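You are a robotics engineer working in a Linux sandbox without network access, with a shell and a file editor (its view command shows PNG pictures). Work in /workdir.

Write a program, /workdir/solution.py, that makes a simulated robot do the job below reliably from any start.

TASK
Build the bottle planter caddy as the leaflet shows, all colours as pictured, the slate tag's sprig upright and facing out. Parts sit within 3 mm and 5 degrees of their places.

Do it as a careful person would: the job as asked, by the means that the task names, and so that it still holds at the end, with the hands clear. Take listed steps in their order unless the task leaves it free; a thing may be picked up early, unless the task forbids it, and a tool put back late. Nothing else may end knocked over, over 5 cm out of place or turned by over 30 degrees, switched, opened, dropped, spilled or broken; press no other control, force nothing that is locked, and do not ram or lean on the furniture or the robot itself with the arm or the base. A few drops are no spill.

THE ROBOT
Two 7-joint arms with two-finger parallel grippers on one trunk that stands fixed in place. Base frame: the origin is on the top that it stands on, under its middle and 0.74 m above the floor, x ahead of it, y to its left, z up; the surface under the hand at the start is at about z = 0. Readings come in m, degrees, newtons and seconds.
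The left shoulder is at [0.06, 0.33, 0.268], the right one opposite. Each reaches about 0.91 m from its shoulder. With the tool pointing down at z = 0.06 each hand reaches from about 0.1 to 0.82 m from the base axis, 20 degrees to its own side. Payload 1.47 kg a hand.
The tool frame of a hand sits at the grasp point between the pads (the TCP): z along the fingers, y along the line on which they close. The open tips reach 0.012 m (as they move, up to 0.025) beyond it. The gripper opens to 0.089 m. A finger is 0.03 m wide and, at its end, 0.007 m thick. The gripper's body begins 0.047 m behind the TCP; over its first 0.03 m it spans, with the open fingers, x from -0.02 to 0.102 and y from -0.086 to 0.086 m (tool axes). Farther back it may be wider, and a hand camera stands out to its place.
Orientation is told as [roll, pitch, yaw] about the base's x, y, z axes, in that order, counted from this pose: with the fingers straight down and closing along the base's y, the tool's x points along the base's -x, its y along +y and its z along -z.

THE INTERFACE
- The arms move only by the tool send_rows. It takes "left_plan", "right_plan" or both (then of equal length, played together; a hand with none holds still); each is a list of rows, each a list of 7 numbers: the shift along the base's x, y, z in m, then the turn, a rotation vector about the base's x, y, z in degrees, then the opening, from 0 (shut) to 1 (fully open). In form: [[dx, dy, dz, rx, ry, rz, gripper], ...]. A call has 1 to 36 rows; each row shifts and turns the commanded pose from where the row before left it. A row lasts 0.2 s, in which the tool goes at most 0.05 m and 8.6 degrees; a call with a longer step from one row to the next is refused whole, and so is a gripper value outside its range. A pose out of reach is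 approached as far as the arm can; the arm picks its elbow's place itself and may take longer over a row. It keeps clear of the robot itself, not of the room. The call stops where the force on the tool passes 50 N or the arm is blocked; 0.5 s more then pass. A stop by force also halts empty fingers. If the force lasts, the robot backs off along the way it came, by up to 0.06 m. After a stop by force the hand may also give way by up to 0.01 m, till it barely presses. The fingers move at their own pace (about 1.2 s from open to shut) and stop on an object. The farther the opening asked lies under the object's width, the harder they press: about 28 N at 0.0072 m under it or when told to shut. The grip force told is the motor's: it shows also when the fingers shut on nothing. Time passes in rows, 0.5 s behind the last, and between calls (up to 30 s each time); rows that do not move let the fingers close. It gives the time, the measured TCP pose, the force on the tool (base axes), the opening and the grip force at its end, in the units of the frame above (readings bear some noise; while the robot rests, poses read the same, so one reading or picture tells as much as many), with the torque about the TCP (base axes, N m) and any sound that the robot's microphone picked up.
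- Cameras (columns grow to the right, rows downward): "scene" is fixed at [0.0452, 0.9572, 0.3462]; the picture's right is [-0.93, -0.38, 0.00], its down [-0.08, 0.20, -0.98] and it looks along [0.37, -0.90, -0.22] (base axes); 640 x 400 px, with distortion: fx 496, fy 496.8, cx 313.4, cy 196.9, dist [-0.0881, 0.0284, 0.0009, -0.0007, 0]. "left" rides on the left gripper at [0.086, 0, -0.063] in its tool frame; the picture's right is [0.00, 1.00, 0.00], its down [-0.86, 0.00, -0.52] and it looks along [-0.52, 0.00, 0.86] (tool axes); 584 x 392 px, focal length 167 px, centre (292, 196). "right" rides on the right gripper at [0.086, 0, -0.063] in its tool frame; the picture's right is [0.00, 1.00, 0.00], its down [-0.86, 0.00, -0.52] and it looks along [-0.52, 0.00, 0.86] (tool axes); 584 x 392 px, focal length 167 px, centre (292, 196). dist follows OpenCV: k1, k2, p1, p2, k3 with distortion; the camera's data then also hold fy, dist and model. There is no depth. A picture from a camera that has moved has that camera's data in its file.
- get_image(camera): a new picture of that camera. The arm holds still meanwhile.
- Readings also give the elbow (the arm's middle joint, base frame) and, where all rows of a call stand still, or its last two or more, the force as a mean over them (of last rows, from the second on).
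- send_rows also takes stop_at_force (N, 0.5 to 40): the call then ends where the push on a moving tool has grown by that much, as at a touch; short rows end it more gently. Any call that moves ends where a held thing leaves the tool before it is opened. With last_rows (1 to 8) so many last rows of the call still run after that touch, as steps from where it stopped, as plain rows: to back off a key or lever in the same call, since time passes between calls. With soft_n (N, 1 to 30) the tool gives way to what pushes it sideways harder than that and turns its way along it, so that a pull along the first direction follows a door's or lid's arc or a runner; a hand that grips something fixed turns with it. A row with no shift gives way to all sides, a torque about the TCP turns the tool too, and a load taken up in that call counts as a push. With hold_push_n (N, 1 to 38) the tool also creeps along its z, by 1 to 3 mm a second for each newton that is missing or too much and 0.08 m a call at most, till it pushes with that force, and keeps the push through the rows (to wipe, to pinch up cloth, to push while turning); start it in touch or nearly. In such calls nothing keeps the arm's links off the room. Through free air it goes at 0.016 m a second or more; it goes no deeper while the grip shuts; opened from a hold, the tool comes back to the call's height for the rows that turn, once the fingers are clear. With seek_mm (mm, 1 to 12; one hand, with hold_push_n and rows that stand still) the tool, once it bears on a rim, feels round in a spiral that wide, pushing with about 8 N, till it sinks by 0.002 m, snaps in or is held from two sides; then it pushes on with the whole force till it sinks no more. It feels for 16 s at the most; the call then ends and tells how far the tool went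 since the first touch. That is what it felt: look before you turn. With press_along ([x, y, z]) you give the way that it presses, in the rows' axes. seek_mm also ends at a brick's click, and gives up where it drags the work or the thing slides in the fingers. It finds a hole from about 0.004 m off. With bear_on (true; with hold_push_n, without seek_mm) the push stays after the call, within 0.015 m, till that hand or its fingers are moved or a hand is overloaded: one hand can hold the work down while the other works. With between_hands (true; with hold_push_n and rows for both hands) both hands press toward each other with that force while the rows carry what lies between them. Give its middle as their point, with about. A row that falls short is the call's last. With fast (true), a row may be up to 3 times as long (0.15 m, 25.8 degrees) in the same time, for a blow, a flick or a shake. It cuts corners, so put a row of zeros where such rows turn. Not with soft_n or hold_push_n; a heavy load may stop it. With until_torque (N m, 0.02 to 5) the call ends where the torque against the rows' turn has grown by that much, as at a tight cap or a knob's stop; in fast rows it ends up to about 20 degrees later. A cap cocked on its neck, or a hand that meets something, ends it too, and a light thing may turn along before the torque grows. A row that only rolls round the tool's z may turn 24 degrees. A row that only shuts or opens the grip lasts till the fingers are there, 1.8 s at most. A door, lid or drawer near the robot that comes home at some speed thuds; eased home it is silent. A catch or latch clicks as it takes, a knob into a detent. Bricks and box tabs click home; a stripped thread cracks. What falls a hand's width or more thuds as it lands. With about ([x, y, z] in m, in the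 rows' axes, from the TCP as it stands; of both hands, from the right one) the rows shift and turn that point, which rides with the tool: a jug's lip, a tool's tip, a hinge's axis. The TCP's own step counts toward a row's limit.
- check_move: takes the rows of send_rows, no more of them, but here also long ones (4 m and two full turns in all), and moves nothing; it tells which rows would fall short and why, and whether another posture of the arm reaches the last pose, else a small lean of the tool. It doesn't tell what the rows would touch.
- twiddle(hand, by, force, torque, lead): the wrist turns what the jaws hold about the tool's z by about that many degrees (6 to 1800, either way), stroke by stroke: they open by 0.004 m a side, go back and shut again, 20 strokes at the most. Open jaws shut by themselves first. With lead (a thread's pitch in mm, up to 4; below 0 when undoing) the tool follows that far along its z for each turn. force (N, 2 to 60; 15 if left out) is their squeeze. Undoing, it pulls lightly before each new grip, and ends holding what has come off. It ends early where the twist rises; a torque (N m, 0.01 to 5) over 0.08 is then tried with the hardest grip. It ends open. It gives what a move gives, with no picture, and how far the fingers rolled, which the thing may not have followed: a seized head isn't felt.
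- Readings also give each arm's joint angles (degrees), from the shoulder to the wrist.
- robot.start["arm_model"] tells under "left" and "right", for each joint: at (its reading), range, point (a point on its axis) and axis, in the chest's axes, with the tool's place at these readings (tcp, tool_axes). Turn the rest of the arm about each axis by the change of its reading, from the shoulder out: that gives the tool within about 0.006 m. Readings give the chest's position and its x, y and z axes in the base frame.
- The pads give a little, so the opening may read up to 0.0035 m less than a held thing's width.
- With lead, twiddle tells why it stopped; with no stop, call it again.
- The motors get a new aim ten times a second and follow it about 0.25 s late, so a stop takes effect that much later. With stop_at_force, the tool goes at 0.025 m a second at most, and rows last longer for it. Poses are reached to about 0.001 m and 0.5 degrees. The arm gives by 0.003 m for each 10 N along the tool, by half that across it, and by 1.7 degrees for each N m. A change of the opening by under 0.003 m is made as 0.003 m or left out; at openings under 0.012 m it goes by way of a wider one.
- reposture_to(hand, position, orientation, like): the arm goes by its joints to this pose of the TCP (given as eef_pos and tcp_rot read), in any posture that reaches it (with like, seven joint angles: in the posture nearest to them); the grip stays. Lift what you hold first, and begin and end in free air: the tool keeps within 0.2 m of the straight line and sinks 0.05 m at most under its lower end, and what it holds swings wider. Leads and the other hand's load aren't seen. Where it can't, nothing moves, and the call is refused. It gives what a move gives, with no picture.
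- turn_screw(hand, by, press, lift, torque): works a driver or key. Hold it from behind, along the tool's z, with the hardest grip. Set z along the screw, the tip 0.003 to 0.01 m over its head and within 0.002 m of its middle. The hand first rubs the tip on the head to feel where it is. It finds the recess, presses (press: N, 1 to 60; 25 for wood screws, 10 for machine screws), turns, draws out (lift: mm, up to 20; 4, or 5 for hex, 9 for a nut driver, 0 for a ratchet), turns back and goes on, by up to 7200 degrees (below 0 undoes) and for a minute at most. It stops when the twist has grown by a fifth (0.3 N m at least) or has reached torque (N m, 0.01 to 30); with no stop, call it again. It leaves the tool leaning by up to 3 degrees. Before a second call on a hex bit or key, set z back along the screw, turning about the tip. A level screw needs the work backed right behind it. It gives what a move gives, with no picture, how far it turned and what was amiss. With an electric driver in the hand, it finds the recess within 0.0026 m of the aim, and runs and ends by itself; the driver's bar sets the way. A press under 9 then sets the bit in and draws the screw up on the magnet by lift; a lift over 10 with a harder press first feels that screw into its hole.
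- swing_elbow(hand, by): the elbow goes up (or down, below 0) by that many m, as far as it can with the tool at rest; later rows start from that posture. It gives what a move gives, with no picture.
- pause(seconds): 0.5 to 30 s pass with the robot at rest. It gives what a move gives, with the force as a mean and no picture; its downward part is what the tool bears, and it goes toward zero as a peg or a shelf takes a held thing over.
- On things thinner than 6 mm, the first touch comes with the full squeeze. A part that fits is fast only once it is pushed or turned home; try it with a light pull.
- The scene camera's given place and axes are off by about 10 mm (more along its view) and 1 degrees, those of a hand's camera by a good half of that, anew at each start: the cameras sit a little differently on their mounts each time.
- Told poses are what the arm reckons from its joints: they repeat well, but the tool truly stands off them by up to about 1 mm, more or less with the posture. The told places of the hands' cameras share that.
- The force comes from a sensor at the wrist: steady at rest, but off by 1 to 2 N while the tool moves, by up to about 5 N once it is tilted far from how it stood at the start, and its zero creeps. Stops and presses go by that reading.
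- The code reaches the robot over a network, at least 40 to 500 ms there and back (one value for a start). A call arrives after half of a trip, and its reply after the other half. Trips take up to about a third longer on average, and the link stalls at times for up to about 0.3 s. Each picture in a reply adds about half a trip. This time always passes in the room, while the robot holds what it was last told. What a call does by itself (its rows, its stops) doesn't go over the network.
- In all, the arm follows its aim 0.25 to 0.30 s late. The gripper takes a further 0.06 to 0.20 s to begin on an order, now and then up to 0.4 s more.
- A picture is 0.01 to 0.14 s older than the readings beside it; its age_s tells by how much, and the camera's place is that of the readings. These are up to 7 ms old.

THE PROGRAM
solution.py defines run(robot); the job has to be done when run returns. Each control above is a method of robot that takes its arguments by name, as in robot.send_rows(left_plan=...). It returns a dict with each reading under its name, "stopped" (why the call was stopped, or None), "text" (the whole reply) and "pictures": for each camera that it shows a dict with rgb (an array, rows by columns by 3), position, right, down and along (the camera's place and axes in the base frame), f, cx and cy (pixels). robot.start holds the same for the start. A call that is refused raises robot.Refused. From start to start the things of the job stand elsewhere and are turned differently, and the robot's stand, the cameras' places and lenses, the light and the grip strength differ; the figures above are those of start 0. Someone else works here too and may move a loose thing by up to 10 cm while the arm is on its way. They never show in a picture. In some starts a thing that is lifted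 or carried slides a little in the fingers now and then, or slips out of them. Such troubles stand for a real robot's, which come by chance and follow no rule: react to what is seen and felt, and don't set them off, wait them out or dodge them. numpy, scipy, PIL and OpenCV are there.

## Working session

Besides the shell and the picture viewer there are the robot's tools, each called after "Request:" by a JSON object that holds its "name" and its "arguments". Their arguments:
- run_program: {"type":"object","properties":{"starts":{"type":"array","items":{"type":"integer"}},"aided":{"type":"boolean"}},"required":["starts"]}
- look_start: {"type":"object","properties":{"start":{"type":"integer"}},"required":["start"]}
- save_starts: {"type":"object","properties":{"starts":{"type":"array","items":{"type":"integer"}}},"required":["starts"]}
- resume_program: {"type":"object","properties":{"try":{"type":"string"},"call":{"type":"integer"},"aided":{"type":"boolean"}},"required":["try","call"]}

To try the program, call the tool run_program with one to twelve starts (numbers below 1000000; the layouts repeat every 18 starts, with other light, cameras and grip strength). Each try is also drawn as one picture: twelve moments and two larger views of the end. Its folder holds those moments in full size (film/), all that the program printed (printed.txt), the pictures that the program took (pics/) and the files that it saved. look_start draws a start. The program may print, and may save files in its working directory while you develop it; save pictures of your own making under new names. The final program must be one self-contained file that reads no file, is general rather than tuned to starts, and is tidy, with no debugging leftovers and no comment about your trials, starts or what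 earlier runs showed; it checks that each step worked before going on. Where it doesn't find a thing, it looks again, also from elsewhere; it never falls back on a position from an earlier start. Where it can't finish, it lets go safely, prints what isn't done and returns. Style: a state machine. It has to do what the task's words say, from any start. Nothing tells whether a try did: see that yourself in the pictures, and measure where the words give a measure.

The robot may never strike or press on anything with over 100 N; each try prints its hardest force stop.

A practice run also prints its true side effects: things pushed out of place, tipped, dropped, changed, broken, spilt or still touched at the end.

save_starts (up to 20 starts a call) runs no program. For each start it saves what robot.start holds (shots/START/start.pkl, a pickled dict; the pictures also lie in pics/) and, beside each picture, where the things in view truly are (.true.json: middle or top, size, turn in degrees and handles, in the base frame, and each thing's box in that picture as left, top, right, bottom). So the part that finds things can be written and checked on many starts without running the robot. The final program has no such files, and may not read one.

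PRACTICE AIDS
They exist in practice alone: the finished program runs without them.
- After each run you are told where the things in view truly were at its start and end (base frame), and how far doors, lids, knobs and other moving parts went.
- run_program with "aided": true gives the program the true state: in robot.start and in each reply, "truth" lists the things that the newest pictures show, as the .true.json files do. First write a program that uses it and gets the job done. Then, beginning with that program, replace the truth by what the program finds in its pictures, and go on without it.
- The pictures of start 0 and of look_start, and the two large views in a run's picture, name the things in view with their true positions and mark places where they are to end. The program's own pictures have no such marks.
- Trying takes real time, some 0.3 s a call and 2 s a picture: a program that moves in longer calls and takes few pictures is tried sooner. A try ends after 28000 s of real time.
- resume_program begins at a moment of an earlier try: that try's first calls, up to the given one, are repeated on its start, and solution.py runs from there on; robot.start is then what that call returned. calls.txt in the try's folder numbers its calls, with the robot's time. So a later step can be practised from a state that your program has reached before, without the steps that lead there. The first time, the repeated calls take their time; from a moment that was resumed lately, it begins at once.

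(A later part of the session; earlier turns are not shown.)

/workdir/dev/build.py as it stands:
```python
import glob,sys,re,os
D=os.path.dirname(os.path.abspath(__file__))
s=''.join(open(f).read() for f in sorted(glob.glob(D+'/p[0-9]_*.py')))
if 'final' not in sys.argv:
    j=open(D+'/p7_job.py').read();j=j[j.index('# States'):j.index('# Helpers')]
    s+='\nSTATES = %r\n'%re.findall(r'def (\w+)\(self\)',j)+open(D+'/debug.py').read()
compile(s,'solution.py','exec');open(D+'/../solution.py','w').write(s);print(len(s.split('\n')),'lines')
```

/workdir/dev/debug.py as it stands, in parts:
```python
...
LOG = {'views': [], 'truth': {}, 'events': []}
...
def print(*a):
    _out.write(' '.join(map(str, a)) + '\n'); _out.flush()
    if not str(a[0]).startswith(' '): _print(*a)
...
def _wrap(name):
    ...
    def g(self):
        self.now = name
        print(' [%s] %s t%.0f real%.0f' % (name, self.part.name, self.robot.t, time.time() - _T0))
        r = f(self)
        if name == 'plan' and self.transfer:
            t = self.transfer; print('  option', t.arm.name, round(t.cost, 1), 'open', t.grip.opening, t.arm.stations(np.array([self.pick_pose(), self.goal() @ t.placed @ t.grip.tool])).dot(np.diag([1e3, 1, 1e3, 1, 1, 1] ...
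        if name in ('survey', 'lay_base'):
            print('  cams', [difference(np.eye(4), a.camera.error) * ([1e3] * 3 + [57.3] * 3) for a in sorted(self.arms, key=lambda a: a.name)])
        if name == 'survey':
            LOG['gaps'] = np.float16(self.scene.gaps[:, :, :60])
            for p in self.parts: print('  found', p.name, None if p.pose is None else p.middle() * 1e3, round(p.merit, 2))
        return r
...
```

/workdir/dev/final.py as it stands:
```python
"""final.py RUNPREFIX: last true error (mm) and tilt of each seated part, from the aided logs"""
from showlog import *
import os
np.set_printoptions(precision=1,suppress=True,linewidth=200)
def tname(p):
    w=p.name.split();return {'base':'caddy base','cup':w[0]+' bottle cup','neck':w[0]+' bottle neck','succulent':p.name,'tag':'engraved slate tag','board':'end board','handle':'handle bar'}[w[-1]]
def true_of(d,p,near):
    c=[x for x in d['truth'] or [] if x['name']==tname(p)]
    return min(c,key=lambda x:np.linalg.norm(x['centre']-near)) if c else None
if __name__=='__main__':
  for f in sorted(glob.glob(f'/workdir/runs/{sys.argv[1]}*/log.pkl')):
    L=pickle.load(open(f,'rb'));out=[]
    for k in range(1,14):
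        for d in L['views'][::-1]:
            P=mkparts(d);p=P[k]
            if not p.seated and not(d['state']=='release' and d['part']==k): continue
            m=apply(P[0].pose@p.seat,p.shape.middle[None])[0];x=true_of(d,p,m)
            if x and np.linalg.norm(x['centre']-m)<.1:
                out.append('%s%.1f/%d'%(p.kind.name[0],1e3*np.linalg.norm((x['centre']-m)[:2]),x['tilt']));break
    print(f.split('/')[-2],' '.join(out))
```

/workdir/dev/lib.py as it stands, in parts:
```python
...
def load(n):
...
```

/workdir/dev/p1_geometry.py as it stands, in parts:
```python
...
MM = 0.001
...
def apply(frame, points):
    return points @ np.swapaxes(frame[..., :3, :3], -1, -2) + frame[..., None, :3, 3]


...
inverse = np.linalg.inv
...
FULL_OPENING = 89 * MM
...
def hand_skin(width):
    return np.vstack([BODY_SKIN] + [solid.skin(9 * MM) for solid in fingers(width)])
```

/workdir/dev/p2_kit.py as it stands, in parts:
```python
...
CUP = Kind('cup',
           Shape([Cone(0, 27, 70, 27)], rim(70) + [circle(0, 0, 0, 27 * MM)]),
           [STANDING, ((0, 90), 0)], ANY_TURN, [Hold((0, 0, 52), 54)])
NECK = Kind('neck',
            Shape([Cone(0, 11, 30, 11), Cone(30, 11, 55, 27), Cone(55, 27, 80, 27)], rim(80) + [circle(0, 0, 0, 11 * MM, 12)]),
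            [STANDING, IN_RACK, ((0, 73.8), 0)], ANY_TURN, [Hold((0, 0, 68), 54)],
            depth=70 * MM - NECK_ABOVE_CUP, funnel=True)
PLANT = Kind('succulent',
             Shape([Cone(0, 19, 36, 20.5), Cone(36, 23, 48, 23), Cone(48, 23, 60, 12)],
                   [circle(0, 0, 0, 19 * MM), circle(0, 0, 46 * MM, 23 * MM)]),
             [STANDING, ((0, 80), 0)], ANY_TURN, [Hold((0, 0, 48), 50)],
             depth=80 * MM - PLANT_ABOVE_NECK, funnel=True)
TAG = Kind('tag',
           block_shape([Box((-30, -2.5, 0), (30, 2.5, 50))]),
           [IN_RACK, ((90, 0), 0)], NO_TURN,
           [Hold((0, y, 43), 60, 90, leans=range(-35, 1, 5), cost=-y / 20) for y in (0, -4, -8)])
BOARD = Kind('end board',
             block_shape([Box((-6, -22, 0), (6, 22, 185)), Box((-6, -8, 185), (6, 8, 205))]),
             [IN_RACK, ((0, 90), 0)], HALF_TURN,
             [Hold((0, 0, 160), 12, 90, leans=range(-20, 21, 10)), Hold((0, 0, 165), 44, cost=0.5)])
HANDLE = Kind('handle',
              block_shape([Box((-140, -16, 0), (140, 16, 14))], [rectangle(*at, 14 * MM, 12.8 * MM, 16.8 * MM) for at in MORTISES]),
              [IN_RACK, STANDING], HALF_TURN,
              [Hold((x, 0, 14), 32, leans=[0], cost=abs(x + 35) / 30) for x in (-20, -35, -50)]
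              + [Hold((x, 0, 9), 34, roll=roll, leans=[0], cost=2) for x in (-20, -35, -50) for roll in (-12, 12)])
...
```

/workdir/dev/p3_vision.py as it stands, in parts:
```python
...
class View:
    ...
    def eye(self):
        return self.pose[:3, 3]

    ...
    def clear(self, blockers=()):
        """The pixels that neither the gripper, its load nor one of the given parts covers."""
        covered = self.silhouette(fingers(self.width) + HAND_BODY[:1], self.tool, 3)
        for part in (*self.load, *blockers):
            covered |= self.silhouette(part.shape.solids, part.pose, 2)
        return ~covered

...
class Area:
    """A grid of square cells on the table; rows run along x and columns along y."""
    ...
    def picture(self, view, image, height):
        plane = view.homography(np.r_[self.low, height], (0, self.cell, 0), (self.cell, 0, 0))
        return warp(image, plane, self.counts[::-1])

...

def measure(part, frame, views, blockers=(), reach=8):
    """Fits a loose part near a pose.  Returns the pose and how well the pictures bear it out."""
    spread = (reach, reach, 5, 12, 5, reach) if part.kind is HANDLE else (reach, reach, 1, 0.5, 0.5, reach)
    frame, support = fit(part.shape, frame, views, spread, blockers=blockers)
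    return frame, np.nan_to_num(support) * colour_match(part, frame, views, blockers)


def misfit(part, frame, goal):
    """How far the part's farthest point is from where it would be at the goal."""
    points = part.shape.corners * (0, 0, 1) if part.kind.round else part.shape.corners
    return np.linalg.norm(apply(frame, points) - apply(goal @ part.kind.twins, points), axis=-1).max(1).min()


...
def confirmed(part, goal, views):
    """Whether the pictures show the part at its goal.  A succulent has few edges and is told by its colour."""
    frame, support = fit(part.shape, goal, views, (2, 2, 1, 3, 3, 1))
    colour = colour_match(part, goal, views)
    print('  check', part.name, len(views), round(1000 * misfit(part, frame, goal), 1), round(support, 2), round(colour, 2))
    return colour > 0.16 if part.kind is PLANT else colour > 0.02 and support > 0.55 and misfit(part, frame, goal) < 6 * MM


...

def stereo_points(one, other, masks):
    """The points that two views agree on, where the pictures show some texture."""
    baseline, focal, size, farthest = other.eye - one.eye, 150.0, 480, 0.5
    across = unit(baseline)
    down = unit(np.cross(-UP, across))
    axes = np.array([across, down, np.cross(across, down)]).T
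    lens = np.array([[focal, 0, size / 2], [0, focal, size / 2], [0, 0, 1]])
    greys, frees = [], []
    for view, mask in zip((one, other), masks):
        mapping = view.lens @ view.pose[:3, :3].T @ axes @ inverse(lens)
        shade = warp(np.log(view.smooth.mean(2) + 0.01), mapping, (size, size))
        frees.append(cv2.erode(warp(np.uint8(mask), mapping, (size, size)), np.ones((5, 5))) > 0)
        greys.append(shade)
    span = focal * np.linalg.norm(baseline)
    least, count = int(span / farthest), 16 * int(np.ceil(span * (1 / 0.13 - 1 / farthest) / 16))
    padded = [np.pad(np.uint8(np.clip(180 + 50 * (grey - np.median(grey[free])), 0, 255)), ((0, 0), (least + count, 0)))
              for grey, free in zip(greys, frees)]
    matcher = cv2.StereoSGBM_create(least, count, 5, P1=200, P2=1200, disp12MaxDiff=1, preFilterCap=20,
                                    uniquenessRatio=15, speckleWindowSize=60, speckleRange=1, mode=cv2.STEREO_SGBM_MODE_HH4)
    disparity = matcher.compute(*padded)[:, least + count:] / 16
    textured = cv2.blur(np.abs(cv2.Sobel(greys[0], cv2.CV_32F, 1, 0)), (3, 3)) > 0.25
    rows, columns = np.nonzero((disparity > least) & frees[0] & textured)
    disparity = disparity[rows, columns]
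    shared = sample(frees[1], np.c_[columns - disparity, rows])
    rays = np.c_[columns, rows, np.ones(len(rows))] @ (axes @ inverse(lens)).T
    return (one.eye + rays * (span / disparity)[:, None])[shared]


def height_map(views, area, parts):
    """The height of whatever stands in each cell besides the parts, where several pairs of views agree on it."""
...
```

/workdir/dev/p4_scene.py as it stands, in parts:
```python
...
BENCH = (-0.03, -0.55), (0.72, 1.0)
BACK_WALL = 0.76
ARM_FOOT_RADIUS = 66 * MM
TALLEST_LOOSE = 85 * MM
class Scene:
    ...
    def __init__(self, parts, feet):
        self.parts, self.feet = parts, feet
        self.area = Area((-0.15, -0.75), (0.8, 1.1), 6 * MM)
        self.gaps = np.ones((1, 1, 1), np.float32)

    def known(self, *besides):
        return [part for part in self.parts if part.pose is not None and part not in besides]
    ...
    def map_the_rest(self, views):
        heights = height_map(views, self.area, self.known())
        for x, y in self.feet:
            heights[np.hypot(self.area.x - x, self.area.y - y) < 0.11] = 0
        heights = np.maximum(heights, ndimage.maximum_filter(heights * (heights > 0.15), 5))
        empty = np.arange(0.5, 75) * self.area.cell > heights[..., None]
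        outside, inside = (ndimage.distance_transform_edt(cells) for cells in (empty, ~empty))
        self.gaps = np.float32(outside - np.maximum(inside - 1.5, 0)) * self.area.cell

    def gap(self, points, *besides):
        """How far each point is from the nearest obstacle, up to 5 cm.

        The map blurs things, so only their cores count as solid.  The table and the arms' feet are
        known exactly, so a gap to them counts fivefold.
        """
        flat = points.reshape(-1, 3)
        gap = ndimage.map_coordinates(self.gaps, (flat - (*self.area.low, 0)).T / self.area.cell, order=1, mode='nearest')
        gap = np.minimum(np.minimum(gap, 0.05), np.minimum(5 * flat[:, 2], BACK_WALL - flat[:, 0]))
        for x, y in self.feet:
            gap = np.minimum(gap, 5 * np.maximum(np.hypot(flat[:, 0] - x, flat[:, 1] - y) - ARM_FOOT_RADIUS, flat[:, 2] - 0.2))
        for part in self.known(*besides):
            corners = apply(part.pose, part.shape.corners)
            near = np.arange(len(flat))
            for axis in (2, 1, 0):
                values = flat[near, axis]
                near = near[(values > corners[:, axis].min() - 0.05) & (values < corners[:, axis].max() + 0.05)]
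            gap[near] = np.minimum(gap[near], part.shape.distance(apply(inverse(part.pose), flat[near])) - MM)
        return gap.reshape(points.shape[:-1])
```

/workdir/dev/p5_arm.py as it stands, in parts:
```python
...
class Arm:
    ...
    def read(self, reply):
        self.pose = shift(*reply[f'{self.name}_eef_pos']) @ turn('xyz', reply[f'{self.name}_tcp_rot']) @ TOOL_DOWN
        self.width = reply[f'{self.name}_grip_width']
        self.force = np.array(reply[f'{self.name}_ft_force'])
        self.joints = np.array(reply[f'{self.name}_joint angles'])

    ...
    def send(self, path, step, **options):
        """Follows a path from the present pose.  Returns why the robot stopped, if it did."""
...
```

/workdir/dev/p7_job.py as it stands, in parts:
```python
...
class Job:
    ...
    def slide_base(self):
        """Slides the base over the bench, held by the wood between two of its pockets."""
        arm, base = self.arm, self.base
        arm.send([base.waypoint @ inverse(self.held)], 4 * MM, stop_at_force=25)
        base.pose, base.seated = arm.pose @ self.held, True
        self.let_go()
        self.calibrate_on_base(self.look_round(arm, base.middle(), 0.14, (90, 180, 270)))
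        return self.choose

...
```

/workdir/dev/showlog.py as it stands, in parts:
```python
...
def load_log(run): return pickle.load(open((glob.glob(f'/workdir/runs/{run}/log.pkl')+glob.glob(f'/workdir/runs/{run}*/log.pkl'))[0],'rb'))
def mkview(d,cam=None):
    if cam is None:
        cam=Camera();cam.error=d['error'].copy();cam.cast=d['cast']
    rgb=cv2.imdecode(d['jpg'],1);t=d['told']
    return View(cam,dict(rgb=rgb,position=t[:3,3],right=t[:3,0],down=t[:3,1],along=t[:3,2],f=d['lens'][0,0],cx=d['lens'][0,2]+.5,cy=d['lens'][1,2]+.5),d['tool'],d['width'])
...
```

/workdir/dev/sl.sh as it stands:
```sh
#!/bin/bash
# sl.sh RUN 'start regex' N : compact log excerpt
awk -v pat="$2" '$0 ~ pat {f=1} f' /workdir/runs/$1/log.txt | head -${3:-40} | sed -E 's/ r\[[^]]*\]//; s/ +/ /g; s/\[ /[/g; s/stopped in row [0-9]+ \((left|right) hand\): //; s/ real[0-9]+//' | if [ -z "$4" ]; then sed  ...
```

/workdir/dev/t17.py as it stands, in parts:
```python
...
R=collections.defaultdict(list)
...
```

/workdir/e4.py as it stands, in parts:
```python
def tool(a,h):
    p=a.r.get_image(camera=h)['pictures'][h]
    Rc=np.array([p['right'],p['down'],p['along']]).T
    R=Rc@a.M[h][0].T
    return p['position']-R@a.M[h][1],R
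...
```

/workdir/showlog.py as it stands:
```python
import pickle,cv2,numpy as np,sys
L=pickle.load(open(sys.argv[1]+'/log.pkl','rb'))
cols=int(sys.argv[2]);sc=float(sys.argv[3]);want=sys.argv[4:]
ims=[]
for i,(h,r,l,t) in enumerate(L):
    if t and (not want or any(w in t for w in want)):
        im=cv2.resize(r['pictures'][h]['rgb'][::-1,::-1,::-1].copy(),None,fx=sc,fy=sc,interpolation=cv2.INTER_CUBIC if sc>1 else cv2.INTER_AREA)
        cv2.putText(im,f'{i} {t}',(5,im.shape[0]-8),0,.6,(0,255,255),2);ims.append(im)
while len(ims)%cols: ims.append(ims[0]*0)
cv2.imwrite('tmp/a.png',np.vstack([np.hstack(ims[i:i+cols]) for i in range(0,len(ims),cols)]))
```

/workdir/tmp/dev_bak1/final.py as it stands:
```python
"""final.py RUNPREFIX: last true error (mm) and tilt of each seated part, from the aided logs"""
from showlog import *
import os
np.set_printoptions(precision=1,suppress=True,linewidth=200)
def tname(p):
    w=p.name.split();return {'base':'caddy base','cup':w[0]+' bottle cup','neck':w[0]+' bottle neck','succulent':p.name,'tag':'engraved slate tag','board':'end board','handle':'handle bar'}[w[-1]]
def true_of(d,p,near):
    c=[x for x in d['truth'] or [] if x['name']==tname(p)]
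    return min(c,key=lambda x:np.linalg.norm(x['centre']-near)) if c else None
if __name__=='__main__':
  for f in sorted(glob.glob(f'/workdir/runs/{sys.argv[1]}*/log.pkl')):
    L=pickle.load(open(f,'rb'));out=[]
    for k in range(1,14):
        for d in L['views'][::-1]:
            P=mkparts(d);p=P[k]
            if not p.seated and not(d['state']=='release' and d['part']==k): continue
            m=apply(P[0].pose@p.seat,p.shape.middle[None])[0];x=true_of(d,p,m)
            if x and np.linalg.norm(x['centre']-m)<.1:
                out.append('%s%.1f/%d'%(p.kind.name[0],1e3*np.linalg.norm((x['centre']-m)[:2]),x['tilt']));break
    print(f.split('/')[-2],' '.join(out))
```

View /workdir/tmp/a.png

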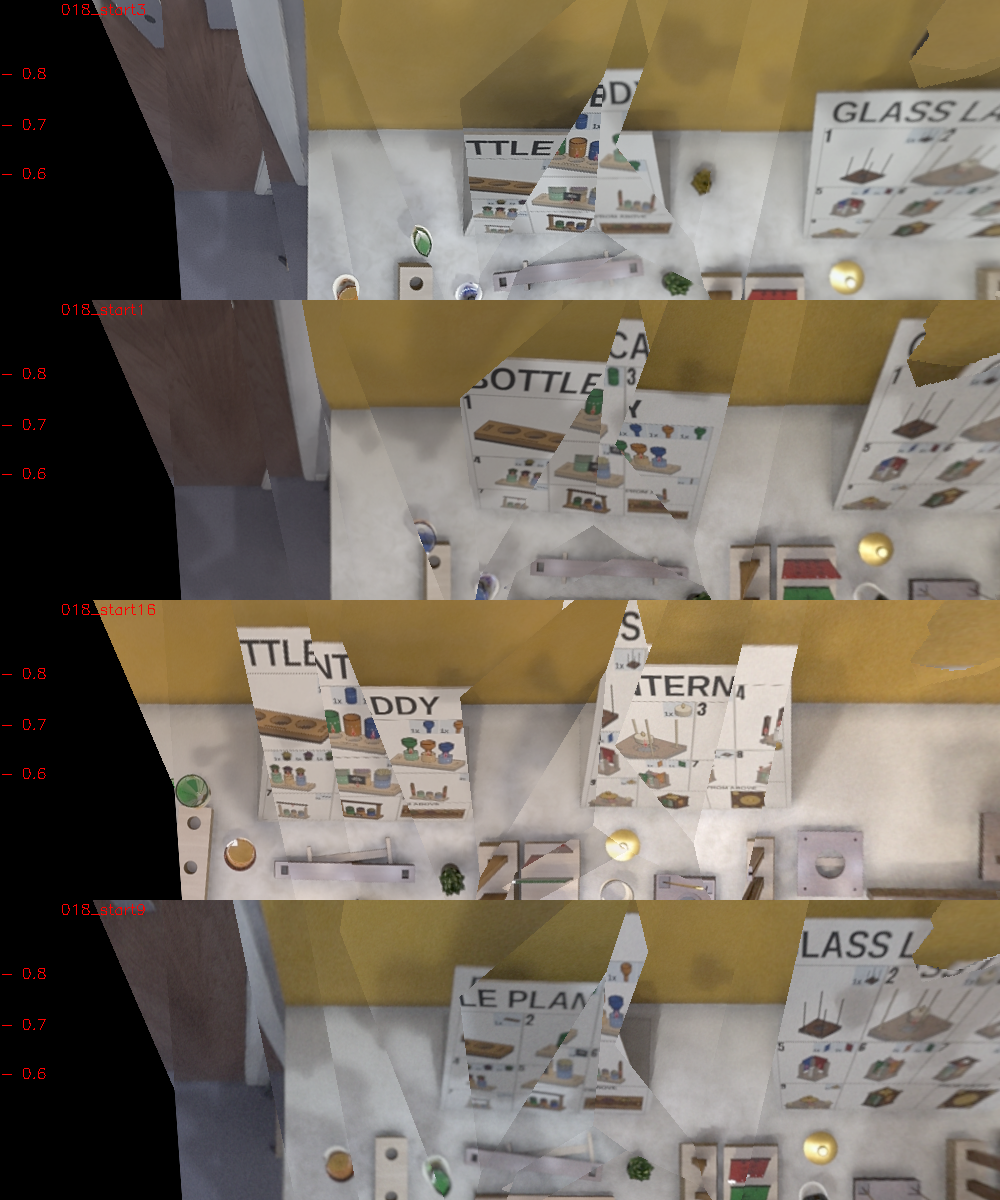

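```bash
cd /workdir/dev; cat > t20.py <<'E'
from lib import *
cal=pickle.load(open('/workdir/tmp/cal.pkl','rb'))
def back_edge(views):
    area, steps = Area((0.6, -0.7), (0.9, 1.0)), 0
    for view in views:
        shades = area.picture(view, np.log(view.smooth), 0)
        usable = (area.picture(view, np.float32(view.clear()), 0) > 0.99) & (np.hypot(area.x - view.eye[0], area.y - view.eye[1]) < 0.5)
        steps += np.sum((shades[2:] - shades[:-2]) * (usable[2:] & usable[:-2])[..., None], axis=1)
    s=np.linalg.norm(steps,axis=1)
    k=s.argmax();r=s.copy();r[max(k-6,0):k+7]=0
    return area.x[k+1,0],s.max()/r.max()
for n in range(18):
    st,cams,V,T=load(n)
    try:
        for h in cams: cams[h].error=cal[n][h][0] if isinstance(cal[n][h],tuple) else cal[n][h].error
    except Exception as e: print(e,type(cal[n]))
    print(n,np.round(back_edge(V),3))
E
python3 t20.py; W=200 ./sl.sh 018_start16 'plan. slate' 60;  grep -E 'check (green|blue) cup' ../runs/018_start8/log.txt
```

```text
 [plan] slate tag t648
 #418 check every row is in reac
 #419 check every row is in reac
 option left 16.0 open 0.067 [[262.0, -30.0, 65.0, 29.0, 0.0, 0.0], [171.0, 43.0, 66.0, 29.0, 0.0, 0.0]]
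 [approach] slate tag t648
 #420 t650 l n2 d[0. 0. 60.] g89 -> p[267.4 477.2 251.8] w88.9 F[0.4 0.2 -0.1] 
 #421 t654 l n19 d[20.4 -276.4 0.7] g89 -> p[288.5 201.9 252.6] w88.9 F[0.4 0.8 0.1] 
 #422 t656 l n4 d[-0.7 -1.1 -140.4] g89 -> p[287.2 201. 112.8] w88.9 F[0.9 0.3 0.4] 
 #423 view 103
 seen slate tag 0.52 0.42 [-0.4 -0.5 -1.1]
 [grip] slate tag t656
 #424 t657 l n3 d[0.1 -0.8 -10. ] g67 -> p[287.9 200.1 102.2] w66.7 F[0.5 0.3 0.3] 
 #425 t659 l n10 d[-0.6 0.2 -38.5] g67 F5 -> p[287. 199.6 88.9] w66.7 F[0.8 0.3 0.2] touch; the commanded pose now lies on the row's line, as far
slate tag: the fingers met something on their way down
 [recover] slate tag t659
 #426 t660 l n5 d[0. 0. 46.] g67 -> p[287. 199.8 135.1] w66.7 F[0.4 0.2 0.2] 
 [choose] slate tag t660
 [plan] slate tag t660
 #427 check every row is in reac
 #428 check every row is in reac
 option left 26.7 open 0.067 [[262.0, -30.0, 64.0, 30.0, 0.0, 0.0], [171.0, 43.0, 66.0, 29.0, 0.0, 0.0]]
 [approach] slate tag t660
 #429 t662 l n1 d[0.3 0.5 -0. ] g89 -> p[287.8 200.4 134.9] w88.9 F[0.3 0.2 0.3] 
 #430 t663 l n1 d[-0.5 -0.1 -22.8] g89 -> p[286.5 201. 111.8] w88.9 F[0.3 0.4 0.5] 
 #431 view 104
 seen slate tag 0.55 0.42 [0.9 0.1 -0.5]
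 [grip] slate tag t663
 #432 t664 l n3 d[1.7 -0.7 -10. ] g67 -> p[288.6 199.8 102.2] w66.7 F[0.6 0.1 0.4] 
 #433 t666 l n10 d[-0.4 0.5 -39. ] g67 F5 -> p[288.5 200.2 87.7] w66.7 F[0.9 0.1 0.4] touch; the commanded pose now lies on the row's line, as far
slate tag: the fingers met something on their way down
 [recover] slate tag t666
 #434 t668 l n5 d[0. 0. 47.1] g67 -> p[288. 200.4 134.8] w66.7 F[0.6 0.2 0.4] 
 [choose] slate tag t668
 [plan] slate tag t668
 #435 check every row is in reac
 #436 check every row is in reac
 option left 37.2 open 0.067 [[263.0, -30.0, 63.0, 30.0, 0.0, 0.0], [171.0, 43.0, 66.0, 29.0, 0.0, 0.0]]
 [approach] slate tag t668
 #437 t670 l n1 d[0.2 -0.1 0. ] g89 -> p[288.1 200.4 134.7] w88.9 F[0.6 0.2 0.3] 
 #438 t670 l n1 d[0.1 -0.1 -22.6] g89 -> p[288.3 199.9 112.4] w88.9 F[0.9 0.2 0.3] 
 #439 view 105
 seen slate tag 0.61 0.42 [0.1 -0. -0.2]
 [grip] slate tag t670
 #440 t672 l n3 d[-0. 0.4 -10. ] g67 -> p[288.5 200.1 102.6] w66.7 F[0.6 0.1 0.5] 
 #441 t674 l n10 d[-0.2 0.3 -39.6] g67 F5 -> p[288.1 200.8 62.4] w66.7 F[0.8 0.3 0.2] 
 #442 t675 l n1 d[0. 0. 0.] g48 -> p[288.2 200.7 62.7] w60.1 F[0.9 0.3 1.1] 
 #443 view 106
 #444 t678 l n10 d[0. 0. 90.6] g48 -> p[287.6 200.5 153.6] w60.1 F[0.8 0.2 -0.2] 
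 [carry] slate tag t678
 #445 check every row is in reac
 #446 t679 l n2 d[0. 0. 40.] g48 -> p[287.6 200.8 193.5] w60.1 F[0.9 0.2 -0.1] 
 #447 t682 l n11 d[-101.8 245.1 0.1] g48 -> p[185.8 445.3 193.2] w60.1 F[0.8 0. 0. ] 
 #448 t683 l n2 d[0. 0.6 -39.8] g48 -> p[186.9 445.5 154.1] w60.1 F[0.9 0.1 0.3] 
 #449 reposture_to l -> p[186.4 445.2 154.3] 
 #450 view 107
 held slate tag [86 53 38 29 29 37 42 38 86] 0 [0. 0.1 0.1 -0. -0. -0. ]
 base 0.91 [0.4 0.4 0.2 0. -0. 0. ]
 [seat] slate tag t684
 #451 t685 l n1 d[-0.1 1.1 0. ] g48 F5 -> p[186.8 446.9 153.9] w60.1 F[0.8 0.4 0. ] 
 #452 t689 l n16 d[-0.5 -0.6 -62.1] g48 F4 -> p[187.1 446.4 91.1] w60.1 F[0.7 0.2 -0.2] 
  check green cup 1 2.4 0.5 0.3
  check green cup 3 1.4 0.58 0.18
  check blue cup 1 0.8 0.54 0.33
  check blue cup 3 1.0 0.6 0.34Traceback (most recent call last):
  File "/workdir/dev/t20.py", line 15, in <module>
    for h in cams: cams[h].error=cal[n][h][0] if isinstance(cal[n][h],tuple) else cal[n][h].error
                                                            ~~~^^^
KeyError: 0

During handling of the above exception, another exception occurred:

Traceback (most recent call last):
  File "/workdir/dev/t20.py", line 16, in <module>
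    except Exception as e: print(e,type(cal[n]))
                                        ~~~^^^
KeyError: 0
```

```bash
cd /workdir/dev; cat mkcal.py; cat t18.py; W=200 ./sl.sh 018_start16 'lay_base' 60 | grep -v view | cut -c1-150 | tail -42
```

```text
from lib import *
cal={}
for n in range(18):
    st,cams,V,T=load(n)
    for h,c in cams.items():
        vs=[v for v in V if v.camera is c];balance_colour(c,vs);calibrate_on_features(c,vs)
    p=leaflet_parts()[0];area=Area((-.03,-.5),(.72,1.0))
    f=proposals(BASE,ColourCloud(V,p.colour,area))[0];vs=best_views(V,f[:3,3],16)
    r=[fit(p.shape,ff,vs,(10,10,1,.2,.2,5),6*MM) for ff in(f,f@shift(0,.016,0)@turn('z',180))]
    f=max(r,key=lambda x:x[1])[0];e0=[c.error.copy() for c in cams.values()]
    g,su=fit(p.shape,f,vs,(10,10,.3,.1,.1,5),3*MM,cameras=list(cams.values()),camera_spread=(2,2,2,.4,.4,.4))
    tr=truth_of(T,p)[0]
    print(n,'base',[round(x[1],2) for x in r],round(su,2),(g[:2,3]-tr['centre'][:2])*1e3,round(np.degrees(np.arctan2(g[1,0],g[0,0]))-tr['yaw'],1),[np.round(difference(a,c.error)*([1e3]*3+[57.3]*3),1) for a,c in zip(e0,cams.values())],sum(v.camera is cams['right'] for v in vs),flush=True)
    for h,c in cams.items(): cal[n,h]=(c.error,c.cast)
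    cal[n,'base']=g
pickle.dump(cal,open('../tmp/cal.pkl','wb'))
from final import *
import time,re,os
class R: pass
def setup(n,extra=True):
    L=load_log(n);S=[d for d in L['views'] if d['state']=='survey'];d0=[d for d in L['views'] if d['state']=='lay_base'][0]
    r=R();r.start=L['start'];arms=[Arm(r,'left'),Arm(r,'right')];P=mkparts(d0);sc=Scene(P,[a.shoulder[:2] for a in arms])
    if P[10].pose[0,1]<0: P[10].pose=P[10].pose@turn('z',180)
    f=f'../runs/017_{n[4:]}/extra.pkl';cache=f'../tmp/gaps_{n}.npy'
    if n[:3]=='016' and os.path.exists(f):
        if not os.path.exists(cache):
            line=[l for l in open(f'../runs/{n}/log.txt') if 'cams' in l][-1];cams={}
            for h,t in zip(('left','right'),re.findall(r'array\(\[([^]]*)\]',line)): cams[h]=Camera();cams[h].error=nudge(np.array(t.split(','),float)/([1e3]*3+[57.3]*3))
            sc.map_the_rest([mkview(d,cams[d['hand']]) for d in S+pickle.load(open(f,'rb'))[:6]]);np.save(cache,sc.gaps)
        sc.gaps=np.load(cache)
    else: sc.gaps=np.float32(L['gaps'])
    return arms,P,sc
def show(arms,P,sc,frame,k=10,top=4):
    P=[copy.copy(p) for p in P];sc=copy.copy(sc);sc.parts=P;P[0].pose=frame
    for p in P[1:k]: p.pose=frame@p.seat
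    p=P[k];goal=frame@p.seat
    for t in transfers(sc,arms,p,p.pose,goal)[:top]:
        a=t.arm;s=a.stations(np.array([p.pose@t.taken@t.grip.tool,goal@t.placed@t.grip.tool]))
        print('     ',a.name,'%.1f open %.0f off %.0f lean %.0f'%(t.cost,t.grip.opening*1e3,1e3*apply(t.grip.tool,np.array([[0,0,tip_reach(t.grip.width)-BITE]]))[0,1],np.hypot(*s[0,4:])),'r %.0f/%.0f spin %.0f/%.0f'%(*s[:,0]*1e3,*s[:,3]))
if __name__=='__main__':
  for n in sys.argv[1:]:
    arms,P,sc=setup(n);print(n);show(arms,P,sc,P[0].pose);t0=time.time();f=better_place_for_base(sc,arms,P)
    print('  ->',None if f is None else difference(P[0].pose,f)*([1e3]*3+[57.3]*3),'%.0fs'%(time.time()-t0))
    if f is not None: show(arms,P,sc,f)
 #126 reposture_to l -> p[219.1 509. 139.6] 
 #128 t224 l n13 d[0.3 0.2 0.4] g89 -> p[218.7 509.4 139.6] w88.9 F[0.6 0.2 0.2] 
 #129 reposture_to l -> p[218.6 509.5 139.9] 
 cams [array([-2.5, -1.2, 2.6, 0. , -0.1, 0.1]), array([1.9, -0.7, 1.4, 0.6, 0.1, -0.6])]
 [choose] base t225
 [plan] base t225
 #131 check every row is in reac
 #132 check every row is in reac
 option left 0.9 open 0.039 [[233.0, 41.0, 42.0, 28.0, 0.0, 0.0], [284.0, 48.0, 42.0, 48.0, 0.0, -0.0]]
 [approach] base t225
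 #133 t246 l n4 d[17.3 -27. 0. ] g89 -> p[236.2 482.1 139.1] w88.9 F[0.3 0.1 0.8] 
 #134 t247 l n1 d[-0.3 0.4 -27. ] g89 -> p[235.2 483.1 113.1] w88.9 F[0.4 -0.1 0.2] 
 #135 reposture_to l -> p[235.1 482.9 112.9] 
 seen base 0.57 0.56 [-0.1 -0.1 -0.1]
 [grip] base t248
 #137 t249 l n3 d[0.7 -0.6 -10. ] g39 -> p[235.6 481.9 103.8] w38.2 F[0.3 -0.2 0.7] 
 #138 t253 l n16 d[0.2 0.4 -61.6] g39 F5 -> p[235.7 482.8 40.9] w38.2 F[0.3 0.1 0.6] 
 #139 t255 l n1 d[0. 0. 0.] g11 -> p[235.9 482.5 41. ] w21.1 F[2.8 -2.8 0.8] 
 [slide_base] base t255
 #140 t256 l n16 d[14.3 59. 0. ] g11 F25 -> p[236.7 486.6 40.6] w21.1 F[0.4 2.8 0.4] touch; the commanded pose now lies on the row's line, as far
 #141 t257 l n1 d[0. 0. 0.] g32 -> p[237. 485. 40.7] w32.0 F[0.5 0.3 0.5] 
 #142 t259 l n10 d[0. 0. 98.6] g32 -> p[236.1 485. 139.6] w32.0 F[0.3 0.1 0.6] 
 #143 t262 l n10 d[-17.7 25.1 0.4] g89 -> p[218.7 510.2 139.7] w88.5 F[0.6 0.1 0.3] 
 #145 t265 l n13 d[-0.3 -0.1 0.3] g89 -> p[219. 510.1 140.9] w88.5 F[0.5 0.1 0.6] 
 #146 reposture_to l -> p[218.7 510.3 141. ] 
 #148 t270 l n13 d[-0.3 -0.2 0. ] g89 -> p[218.7 509.9 141.3] w88.5 F[0.6 0.2 0.3] 
 #149 reposture_to l -> p[218.4 509.7 142. ] 
 [choose] base t271
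 [plan] green cup t271
 #151 check every row is in reac
 #152 check every row is in reac
 option left 0.5 open 0.07 [[314.0, 90.0, 61.0, 250.0, -9.0, 4.0], [207.0, 68.0, 76.0, 193.0, -2.0, 10.0]]
 [approach] green cup t271
 #153 t274 l n6 d[-159.1 134.5 0. ] g89 -> p[60.6 644.3 141.1] w88.5 F[0.7 0.3 0.2] 
 #154 t276 l n1 d[-1.3 -0.1 -26.2] g89 -> p[58.6 644.5 115.1] w88.5 F[0.6 0.1 0.6] 
 seen green cup 0.33 0.27 [2. -0.4 -0.1]
 [grip] green cup t276
 #156 t277 l n3 d[2.5 -1. -10. ] g70 -> p[60.7 643.4 104.6] w70.6 F[0.2 -0.3 0.4] 
 #157 t280 l n11 d[0.3 0.1 -43.2] g70 F5 -> p[61.1 643.4 62.6] w70.6 F[0.6 -0.3 0.4] 
 #158 t281 l n1 d[0. 0. 0.] g42 -> p[61. 643.5 62.6] w53.4 F[0.9 -0.3 0.8] 
 #160 t284 l n11 d[0. 0. 102.5] g42 -> p[61.3 643.7 164.8] w53.4 F[0.4 0.2 -0.7] 
 [carry] green cup t284
```

```bash
cd /workdir/dev; sed -i 's/^    try:$/    if 1:/; s/cams\[h\].error=cal\[n\]\[h\].*/cams[h].error=cal[n,h][0]/; /except Exception/d' t20.py; python3 t20.py | tr '\n' ' '; grep -n '#140' ../runs/018_start16/log.txt; grep -n '^140\|^ *140' ../runs/018_start16/calls.txt | cut -c1-400; grep -n 'view' ../runs/018_start16/log.txt | sed -n '36,48p' | tr '\n' ' '; python3 showlog.py 018_start16 2 1.1 37n 41n 42n 44n
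```

```text
0 [0.74 4.3 ] 1 [0.74 5.65] 2 [0.69 5.41] 3 [0.69 3.98] 4 [0.74 3.26] 5 [0.74 3.77] 6 [0.74 2.28] 7 [0.74 4.29] 8 [0.74 4.63] 9 [0.74 5.48] 10 [0.74 3.43] 11 [0.74 4.17] 12 [0.74 3.68] 13 [0.74 3.71] 14 [0.74 4.49] 15 [0.74 6.09] 16 [0.74 2.64] 17 [0.74 5.03] 165:    #140 t256 l n16 d[14.3 59.   0. ] r[-0.1  0.1 27. ] g11 F25 -> p[236.7 486.6  40.6] w21.1 F[0.4 2.8 0.4] j[ -32  -22  -12  175  -10   26 -143] stopped in row 3 (left hand): touch; the commanded pose now lies on the row's line, as far
140:140 255.8 s send_rows
114:    #113 view 35 117:    #116 view 36 137:    #120 view 37 140:    #123 view 38 144:    #127 view 39 147:    #130 view 40 158:    #136 view 41 169:    #144 view 42 172:    #147 view 43 175:    #150 view 44 184:    #155 view 45 190:    #159 view 46 195:    #163 view 47 
```

View /workdir/tmp/a.png

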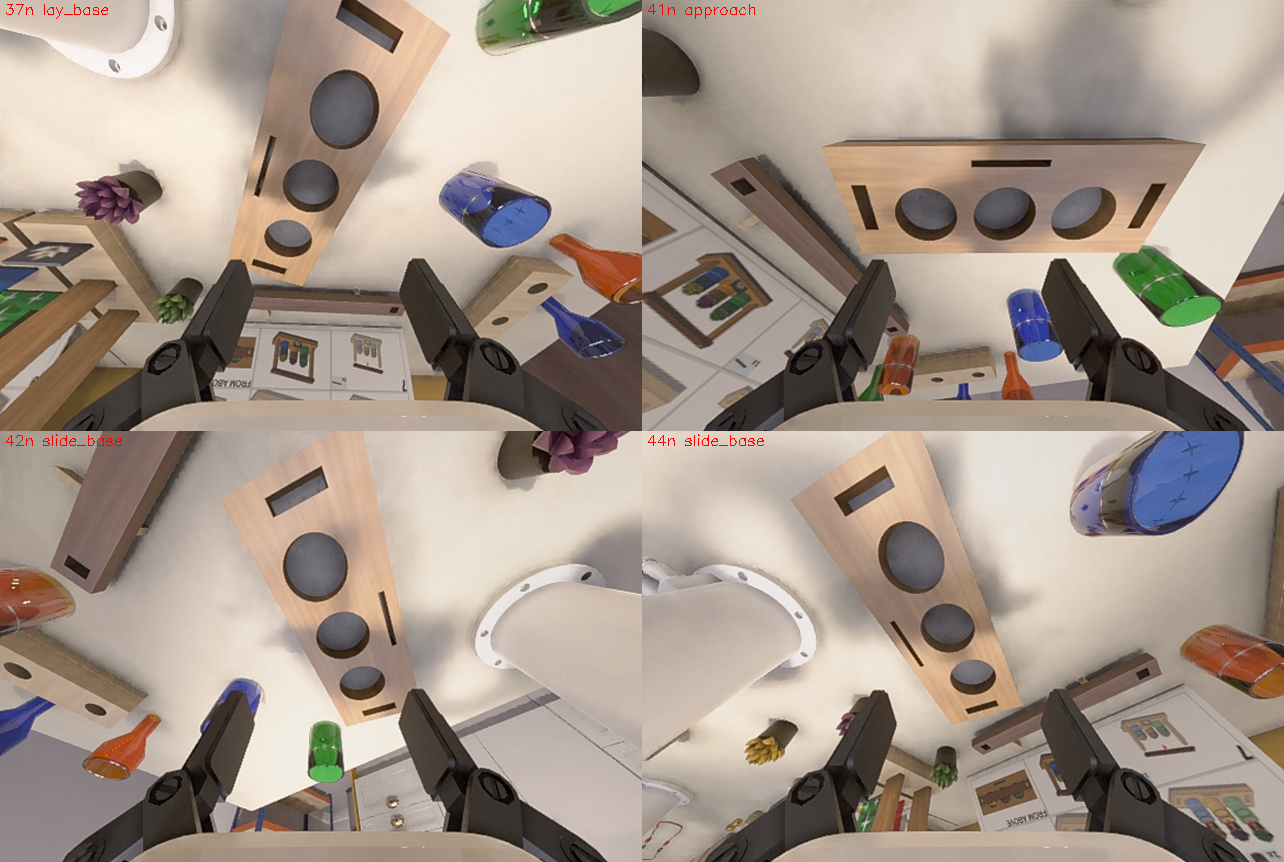

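```bash
cd /workdir/dev; cat t17.py; grep -h 'check [a-z]* [a-z]* [0-9]\|check handle\|check [a-z]* end' ../runs/018*/log.txt | grep -v '#' | awk '{k=$(NF-4); s[k]=s[k]" "$(NF-1)"/"$NF} END{for(k in s) print k, s[k]}'
```

```text
from final import *
import collections
R=collections.defaultdict(list)
for f in sorted(glob.glob('/workdir/runs/016*/log.pkl')+glob.glob('/workdir/runs/012*/log.pkl')):
    L=pickle.load(open(f,'rb'))
    for i,d in enumerate(L['views']):
        if d['state'] not in('verify','release') or d['poses'][0] is None: continue
        P=mkparts(d);k=d['part'];v=mkview(d)
        def ev(p,g):
            fr,s=fit(p.shape,g,[v],(2,2,1,3,3,1));return s,colour_match(p,g,[v]),*np.multiply(misfit(p,fr,g),(1e3,1))
        p=P[k]
        if p.pose is None: continue
        r=ev(p,p.pose);R[p.kind.name,'+'].append(r)
        if p.kind is HANDLE: print(f[14:25],i,np.round(r,2))
        for j in {1:[2,4],2:[3,5],3:[6],4:[5,7],5:[6,8],6:[9],8:[10],7:[11],9:[12],11:[13],12:[13]}.get(k,[]):
            R[P[j].kind.name,'-'].append(ev(P[j],P[0].pose@P[j].seat))
for k in sorted(R):
    a=np.array(R[k]);print(k,len(a),'support',np.nanpercentile(a[:,0],[0,10,50,90,100]).round(2).tolist(),'colour',np.percentile(a[:,1],[0,10,50,90,100]).round(2).tolist(),'misfit',a[:,2:].max(0))
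tag  0.9/0.55 0.91/0.5 0.92/0.58 0.88/0.51
board  0.83/0.52 0.64/0.62 0.82/0.5 0.86/0.6 0.79/0.71 0.8/0.66 0.71/0.58 0.88/0.51
cup  0.62/0.1 0.73/0.3 0.75/0.36 0.81/0.04 0.73/0.33 0.81/0.35 0.88/0.34 0.85/0.35 0.2/0.0 0.85/0.34 0.5/0.3 0.58/0.18 0.66/0.32 0.54/0.33 0.6/0.34 0.62/0.34 0.55/0.35 0.6/0.37
neck  0.92/0.45 0.79/0.41 0.78/0.35 0.91/0.34 0.85/0.49 0.81/0.28 0.92/0.43 0.8/0.35 0.85/0.37 0.75/0.26 0.78/0.41 0.8/0.4 0.7/0.32 0.78/0.3 0.8/0.39
handle  0.81/0.71 0.79/0.51 0.88/0.71 0.66/0.62
succulent  0.39/0.56 0.46/0.56 0.51/0.58 0.57/0.54 0.6/0.18 0.62/0.52 0.68/0.51 0.5/0.39 0.4/0.42 0.67/0.5 0.58/0.41 0.4/0.59 0.51/0.53 0.42/0.5
```

```bash
cd /workdir/dev; sed -i "s#glob.glob('/workdir/runs/016\*/log.pkl')+glob.glob('/workdir/runs/012\*/log.pkl')#glob.glob('/workdir/runs/01[268]*/log.pkl')#; s/\*np.multiply(misfit(p,fr,g),(1e3,1))/1e3*misfit(p,fr,g)/; /if p.kind is HANDLE: print/d" t17.py; cat >> t17.py <<'E'
for k in sorted(R):
    a=np.nan_to_num(np.array(R[k]));s=a[:,0]+a[:,1];print(k,np.round(np.sort(s)[:4] if k[1]=='+' else np.sort(s)[-4:],2), np.round(a[np.argsort(s)[:2] if k[1]=='+' else np.argsort(s)[-2:]],2).tolist())
E
python3 t17.py
```

```text
('cup', '+') 51 support [0.5, 0.62, 0.73, 0.81, 0.88] colour [0.04, 0.18, 0.32, 0.37, 0.45] misfit [2.4]
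('cup', '-') 34 support [0.11, 0.13, 0.19, 0.27, 0.36] colour [-0.01, -0.0, 0.0, 0.01, 0.01] misfit [4.2]
('end board', '+') 26 support [0.45, 0.71, 0.83, 0.91, 0.96] colour [0.47, 0.5, 0.59, 0.71, 0.72] misfit [3.4]
('end board', '-') 32 support [0.07, 0.1, 0.17, 0.25, 0.34] colour [-0.08, -0.04, 0.0, 0.06, 0.09] misfit [8.7]
('handle', '+') 13 support [0.24, 0.67, 0.79, 0.86, 0.88] colour [0.51, 0.62, 0.7, 0.75, 0.8] misfit [5.9]
('handle', '-') 26 support [0.07, 0.2, 0.27, 0.42, 0.43] colour [-0.03, -0.0, 0.02, 0.07, 0.12] misfit [6.1]
('neck', '+') 51 support [0.63, 0.73, 0.81, 0.9, 0.92] colour [0.23, 0.28, 0.37, 0.46, 0.53] misfit [3.4]
('neck', '-') 85 support [0.11, 0.16, 0.23, 0.3, 0.46] colour [0.04, 0.12, 0.25, 0.3, 0.36] misfit [2.9]
('succulent', '+') 49 support [0.32, 0.41, 0.51, 0.62, 0.68] colour [0.18, 0.38, 0.51, 0.57, 0.75] misfit [3.1]
('succulent', '-') 51 support [0.23, 0.28, 0.38, 0.5, 0.64] colour [-0.02, -0.0, 0.0, 0.05, 0.15] misfit [3.]
('tag', '+') 13 support [0.82, 0.86, 0.9, 0.95, 0.96] colour [0.23, 0.45, 0.52, 0.58, 0.59] misfit [2.]
('tag', '-') 17 support [0.29, 0.33, 0.39, 0.54, 0.68] colour [-0.2, -0.01, 0.02, 0.1, 0.16] misfit [2.9]
('cup', '+') [0.7 0.8 0.8 0.8] [[0.62, 0.1, 1.9], [0.73, 0.05, 0.74]]
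('cup', '-') [0.3 0.3 0.3 0.4] [[0.27, -0.0, 4.07], [0.36, -0.0, 2.36]]
('end board', '+') [1.  1.3 1.3 1.3] [[0.45, 0.51, 3.41], [0.71, 0.55, 2.26]]
('end board', '-') [0.3 0.3 0.3 0.4] [[0.24, 0.08, 2.25], [0.34, 0.09, 2.88]]
('handle', '+') [0.9 1.3 1.3 1.4] [[0.24, 0.63, 5.91], [0.66, 0.62, 1.86]]
('handle', '-') [0.4 0.5 0.5 0.5] [[0.35, 0.12, 4.02], [0.43, 0.05, 3.81]]
('neck', '+') [1. 1. 1. 1.] [[0.68, 0.29, 3.41], [0.65, 0.32, 2.16]]
('neck', '-') [0.6 0.6 0.7 0.8] [[0.42, 0.25, 1.67], [0.46, 0.29, 0.62]]
('succulent', '+') [0.7 0.8 0.8 0.8] [[0.42, 0.29, 1.62], [0.58, 0.18, 0.89]]
('succulent', '-') [0.5 0.6 0.7 0.7] [[0.5, 0.15, 1.95], [0.53, 0.13, 1.3]]
('tag', '+') [1.1 1.4 1.4 1.4] [[0.85, 0.23, 1.05], [0.9, 0.45, 1.04]]
('tag', '-') [0.5 0.6 0.7 0.8] [[0.64, 0.04, 2.95], [0.68, 0.1, 2.44]]
```

```bash
cd /workdir/dev; python3 - <<'E'
import re
def sub(f,a,b,n=1):
    s=open(f).read(); assert s.count(a)>=1,(f,a); open(f,'w').write(s.replace(a,b) if n==0 else s.replace(a,b,n))
sub('p3_vision.py','''def stereo_points(one''','''def back_edge(views):
    """How far ahead the bench meets the wall: the line along it at which the colour changes most in all views."""
    area, steps = Area((0.55, -0.7), (0.95, 1.0)), 0
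    for view in views:
        shades = area.picture(view, np.log(view.smooth), 0)
        usable = (area.picture(view, np.float32(view.clear()), 0) > 0.99) & (np.hypot(area.x - view.eye[0], area.y - view.eye[1]) < 0.5)
        steps += np.sum((shades[2:] - shades[:-2]) * (usable[2:] & usable[:-2])[..., None], axis=1)
    return area.x[np.linalg.norm(steps, axis=1).argmax() + 1, 0]


def stereo_points(one''')
sub('p3_vision.py',"""    return colour > 0.16 if part.kind is PLANT else colour > 0.02 and support > 0.55 and misfit(part, frame, goal) < 6 * MM""",
"""    return colour + support * (part.kind is not PLANT) > PROOF[part.kind] and misfit(part, frame, goal) < 6 * MM""")
sub('p3_vision.py',"""def measure(part, frame""","""PROOF = {CUP: 0.55, NECK: 0.88, PLANT: 0.16, TAG: 0.95, BOARD: 0.7, HANDLE: 0.75}


def measure(part, frame""")
sub('p4_scene.py',"BACK_WALL = 0.76\n","")
sub('p4_scene.py',"BACK_WALL - flat[:, 0]","self.wall - flat[:, 0]")
sub('p4_scene.py',"""        self.gaps = np.ones((1, 1, 1), np.float32)
""","""        self.gaps = np.ones((1, 1, 1), np.float32)
        self.wall = np.inf
""")
sub('p4_scene.py',"""        heights = height_map(views""","""        self.wall = back_edge(views) - 5 * MM
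        heights = height_map(views""")
sub('p7_job.py',"arm.send([base.waypoint @ inverse(self.held)], 4 * MM, stop_at_force=25)","arm.send([base.waypoint @ inverse(self.held)], 2 * MM)")
sub('debug.py',"LOG['gaps'] = np.float16(self.scene.gaps[:, :, :60])","LOG['gaps'] = np.float16(self.scene.gaps[:, :, :60]); LOG['wall'] = self.scene.wall; print('  wall', self.scene.wall)")
E
sed -i 's/Area((0.6, -0.7), (0.9, 1.0))/Area((0.55, -0.7), (0.95, 1.0))/' t20.py; python3 t20.py | tr '\n' ' '
python3 - <<'E'
from showlog import *
# how far ahead does the hand get during the survey?
L=load_log('018_start3')
print(max(apply(d['tool'],hand_skin(FULL_OPENING))[:,0].max() for d in L['views'] if d['state']=='survey'))
E
python3 build.py
```

```text
0 [0.74 3.96] 1 [0.74 3.53] 2 [0.69 4.92] 3 [0.69 3.98] 4 [0.74 2.3 ] 5 [0.74 4.04] 6 [0.74 2.23] 7 [0.74 4.17] 8 [0.74 3.98] 9 [0.74 5.08] 10 [0.74 3.42] 11 [0.74 4.09] 12 [0.74 3.62] 13 [0.74 3.04] 14 [0.74 2.63] 15 [0.74 6.3 ] 16 [0.74 2.8 ] 17 [0.74 5.53] 0.6666070177536623
1683 lines
```

```bash
cd /workdir/dev; cat > t21.py <<'E'
from lib import *
for n in range(18):
    st,cams,V,T=load(n)
    W=[v for v in V if v.camera is cams['left'] and np.hypot(v.tool[0,3]-.06,v.tool[1,3]-.33)<.35]
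    print(n,len(W),round(back_edge(W),3),end=' | ')
for r in ('018_start1','018_start3','018_start16','018_start8','018_start9'):
    import showlog
    L=showlog.load_log(r);print(r,round(showlog.back_edge([showlog.mkview(d) for d in L['views'][:7]]),3))
E
python3 t21.py
```

```text
0 7 0.742 | 1 7 0.76 | 2 7 0.685 | 3 7 0.691 | 4 7 0.568 | 5 7 0.745 | 6 7 0.574 | 7 7 0.745 | 8 7 0.736 | 9 7 0.727 | 10 7 0.73 | 11 7 0.718 | 12 7 0.739 | 13 7 0.733 | 14 7 0.742 | 15 7 0.733 | 16 7 0.565 | 17 7 0.574 | 018_start1 0.76
018_start3 0.691
018_start16 0.565
018_start8 0.739
018_start9 0.727
```

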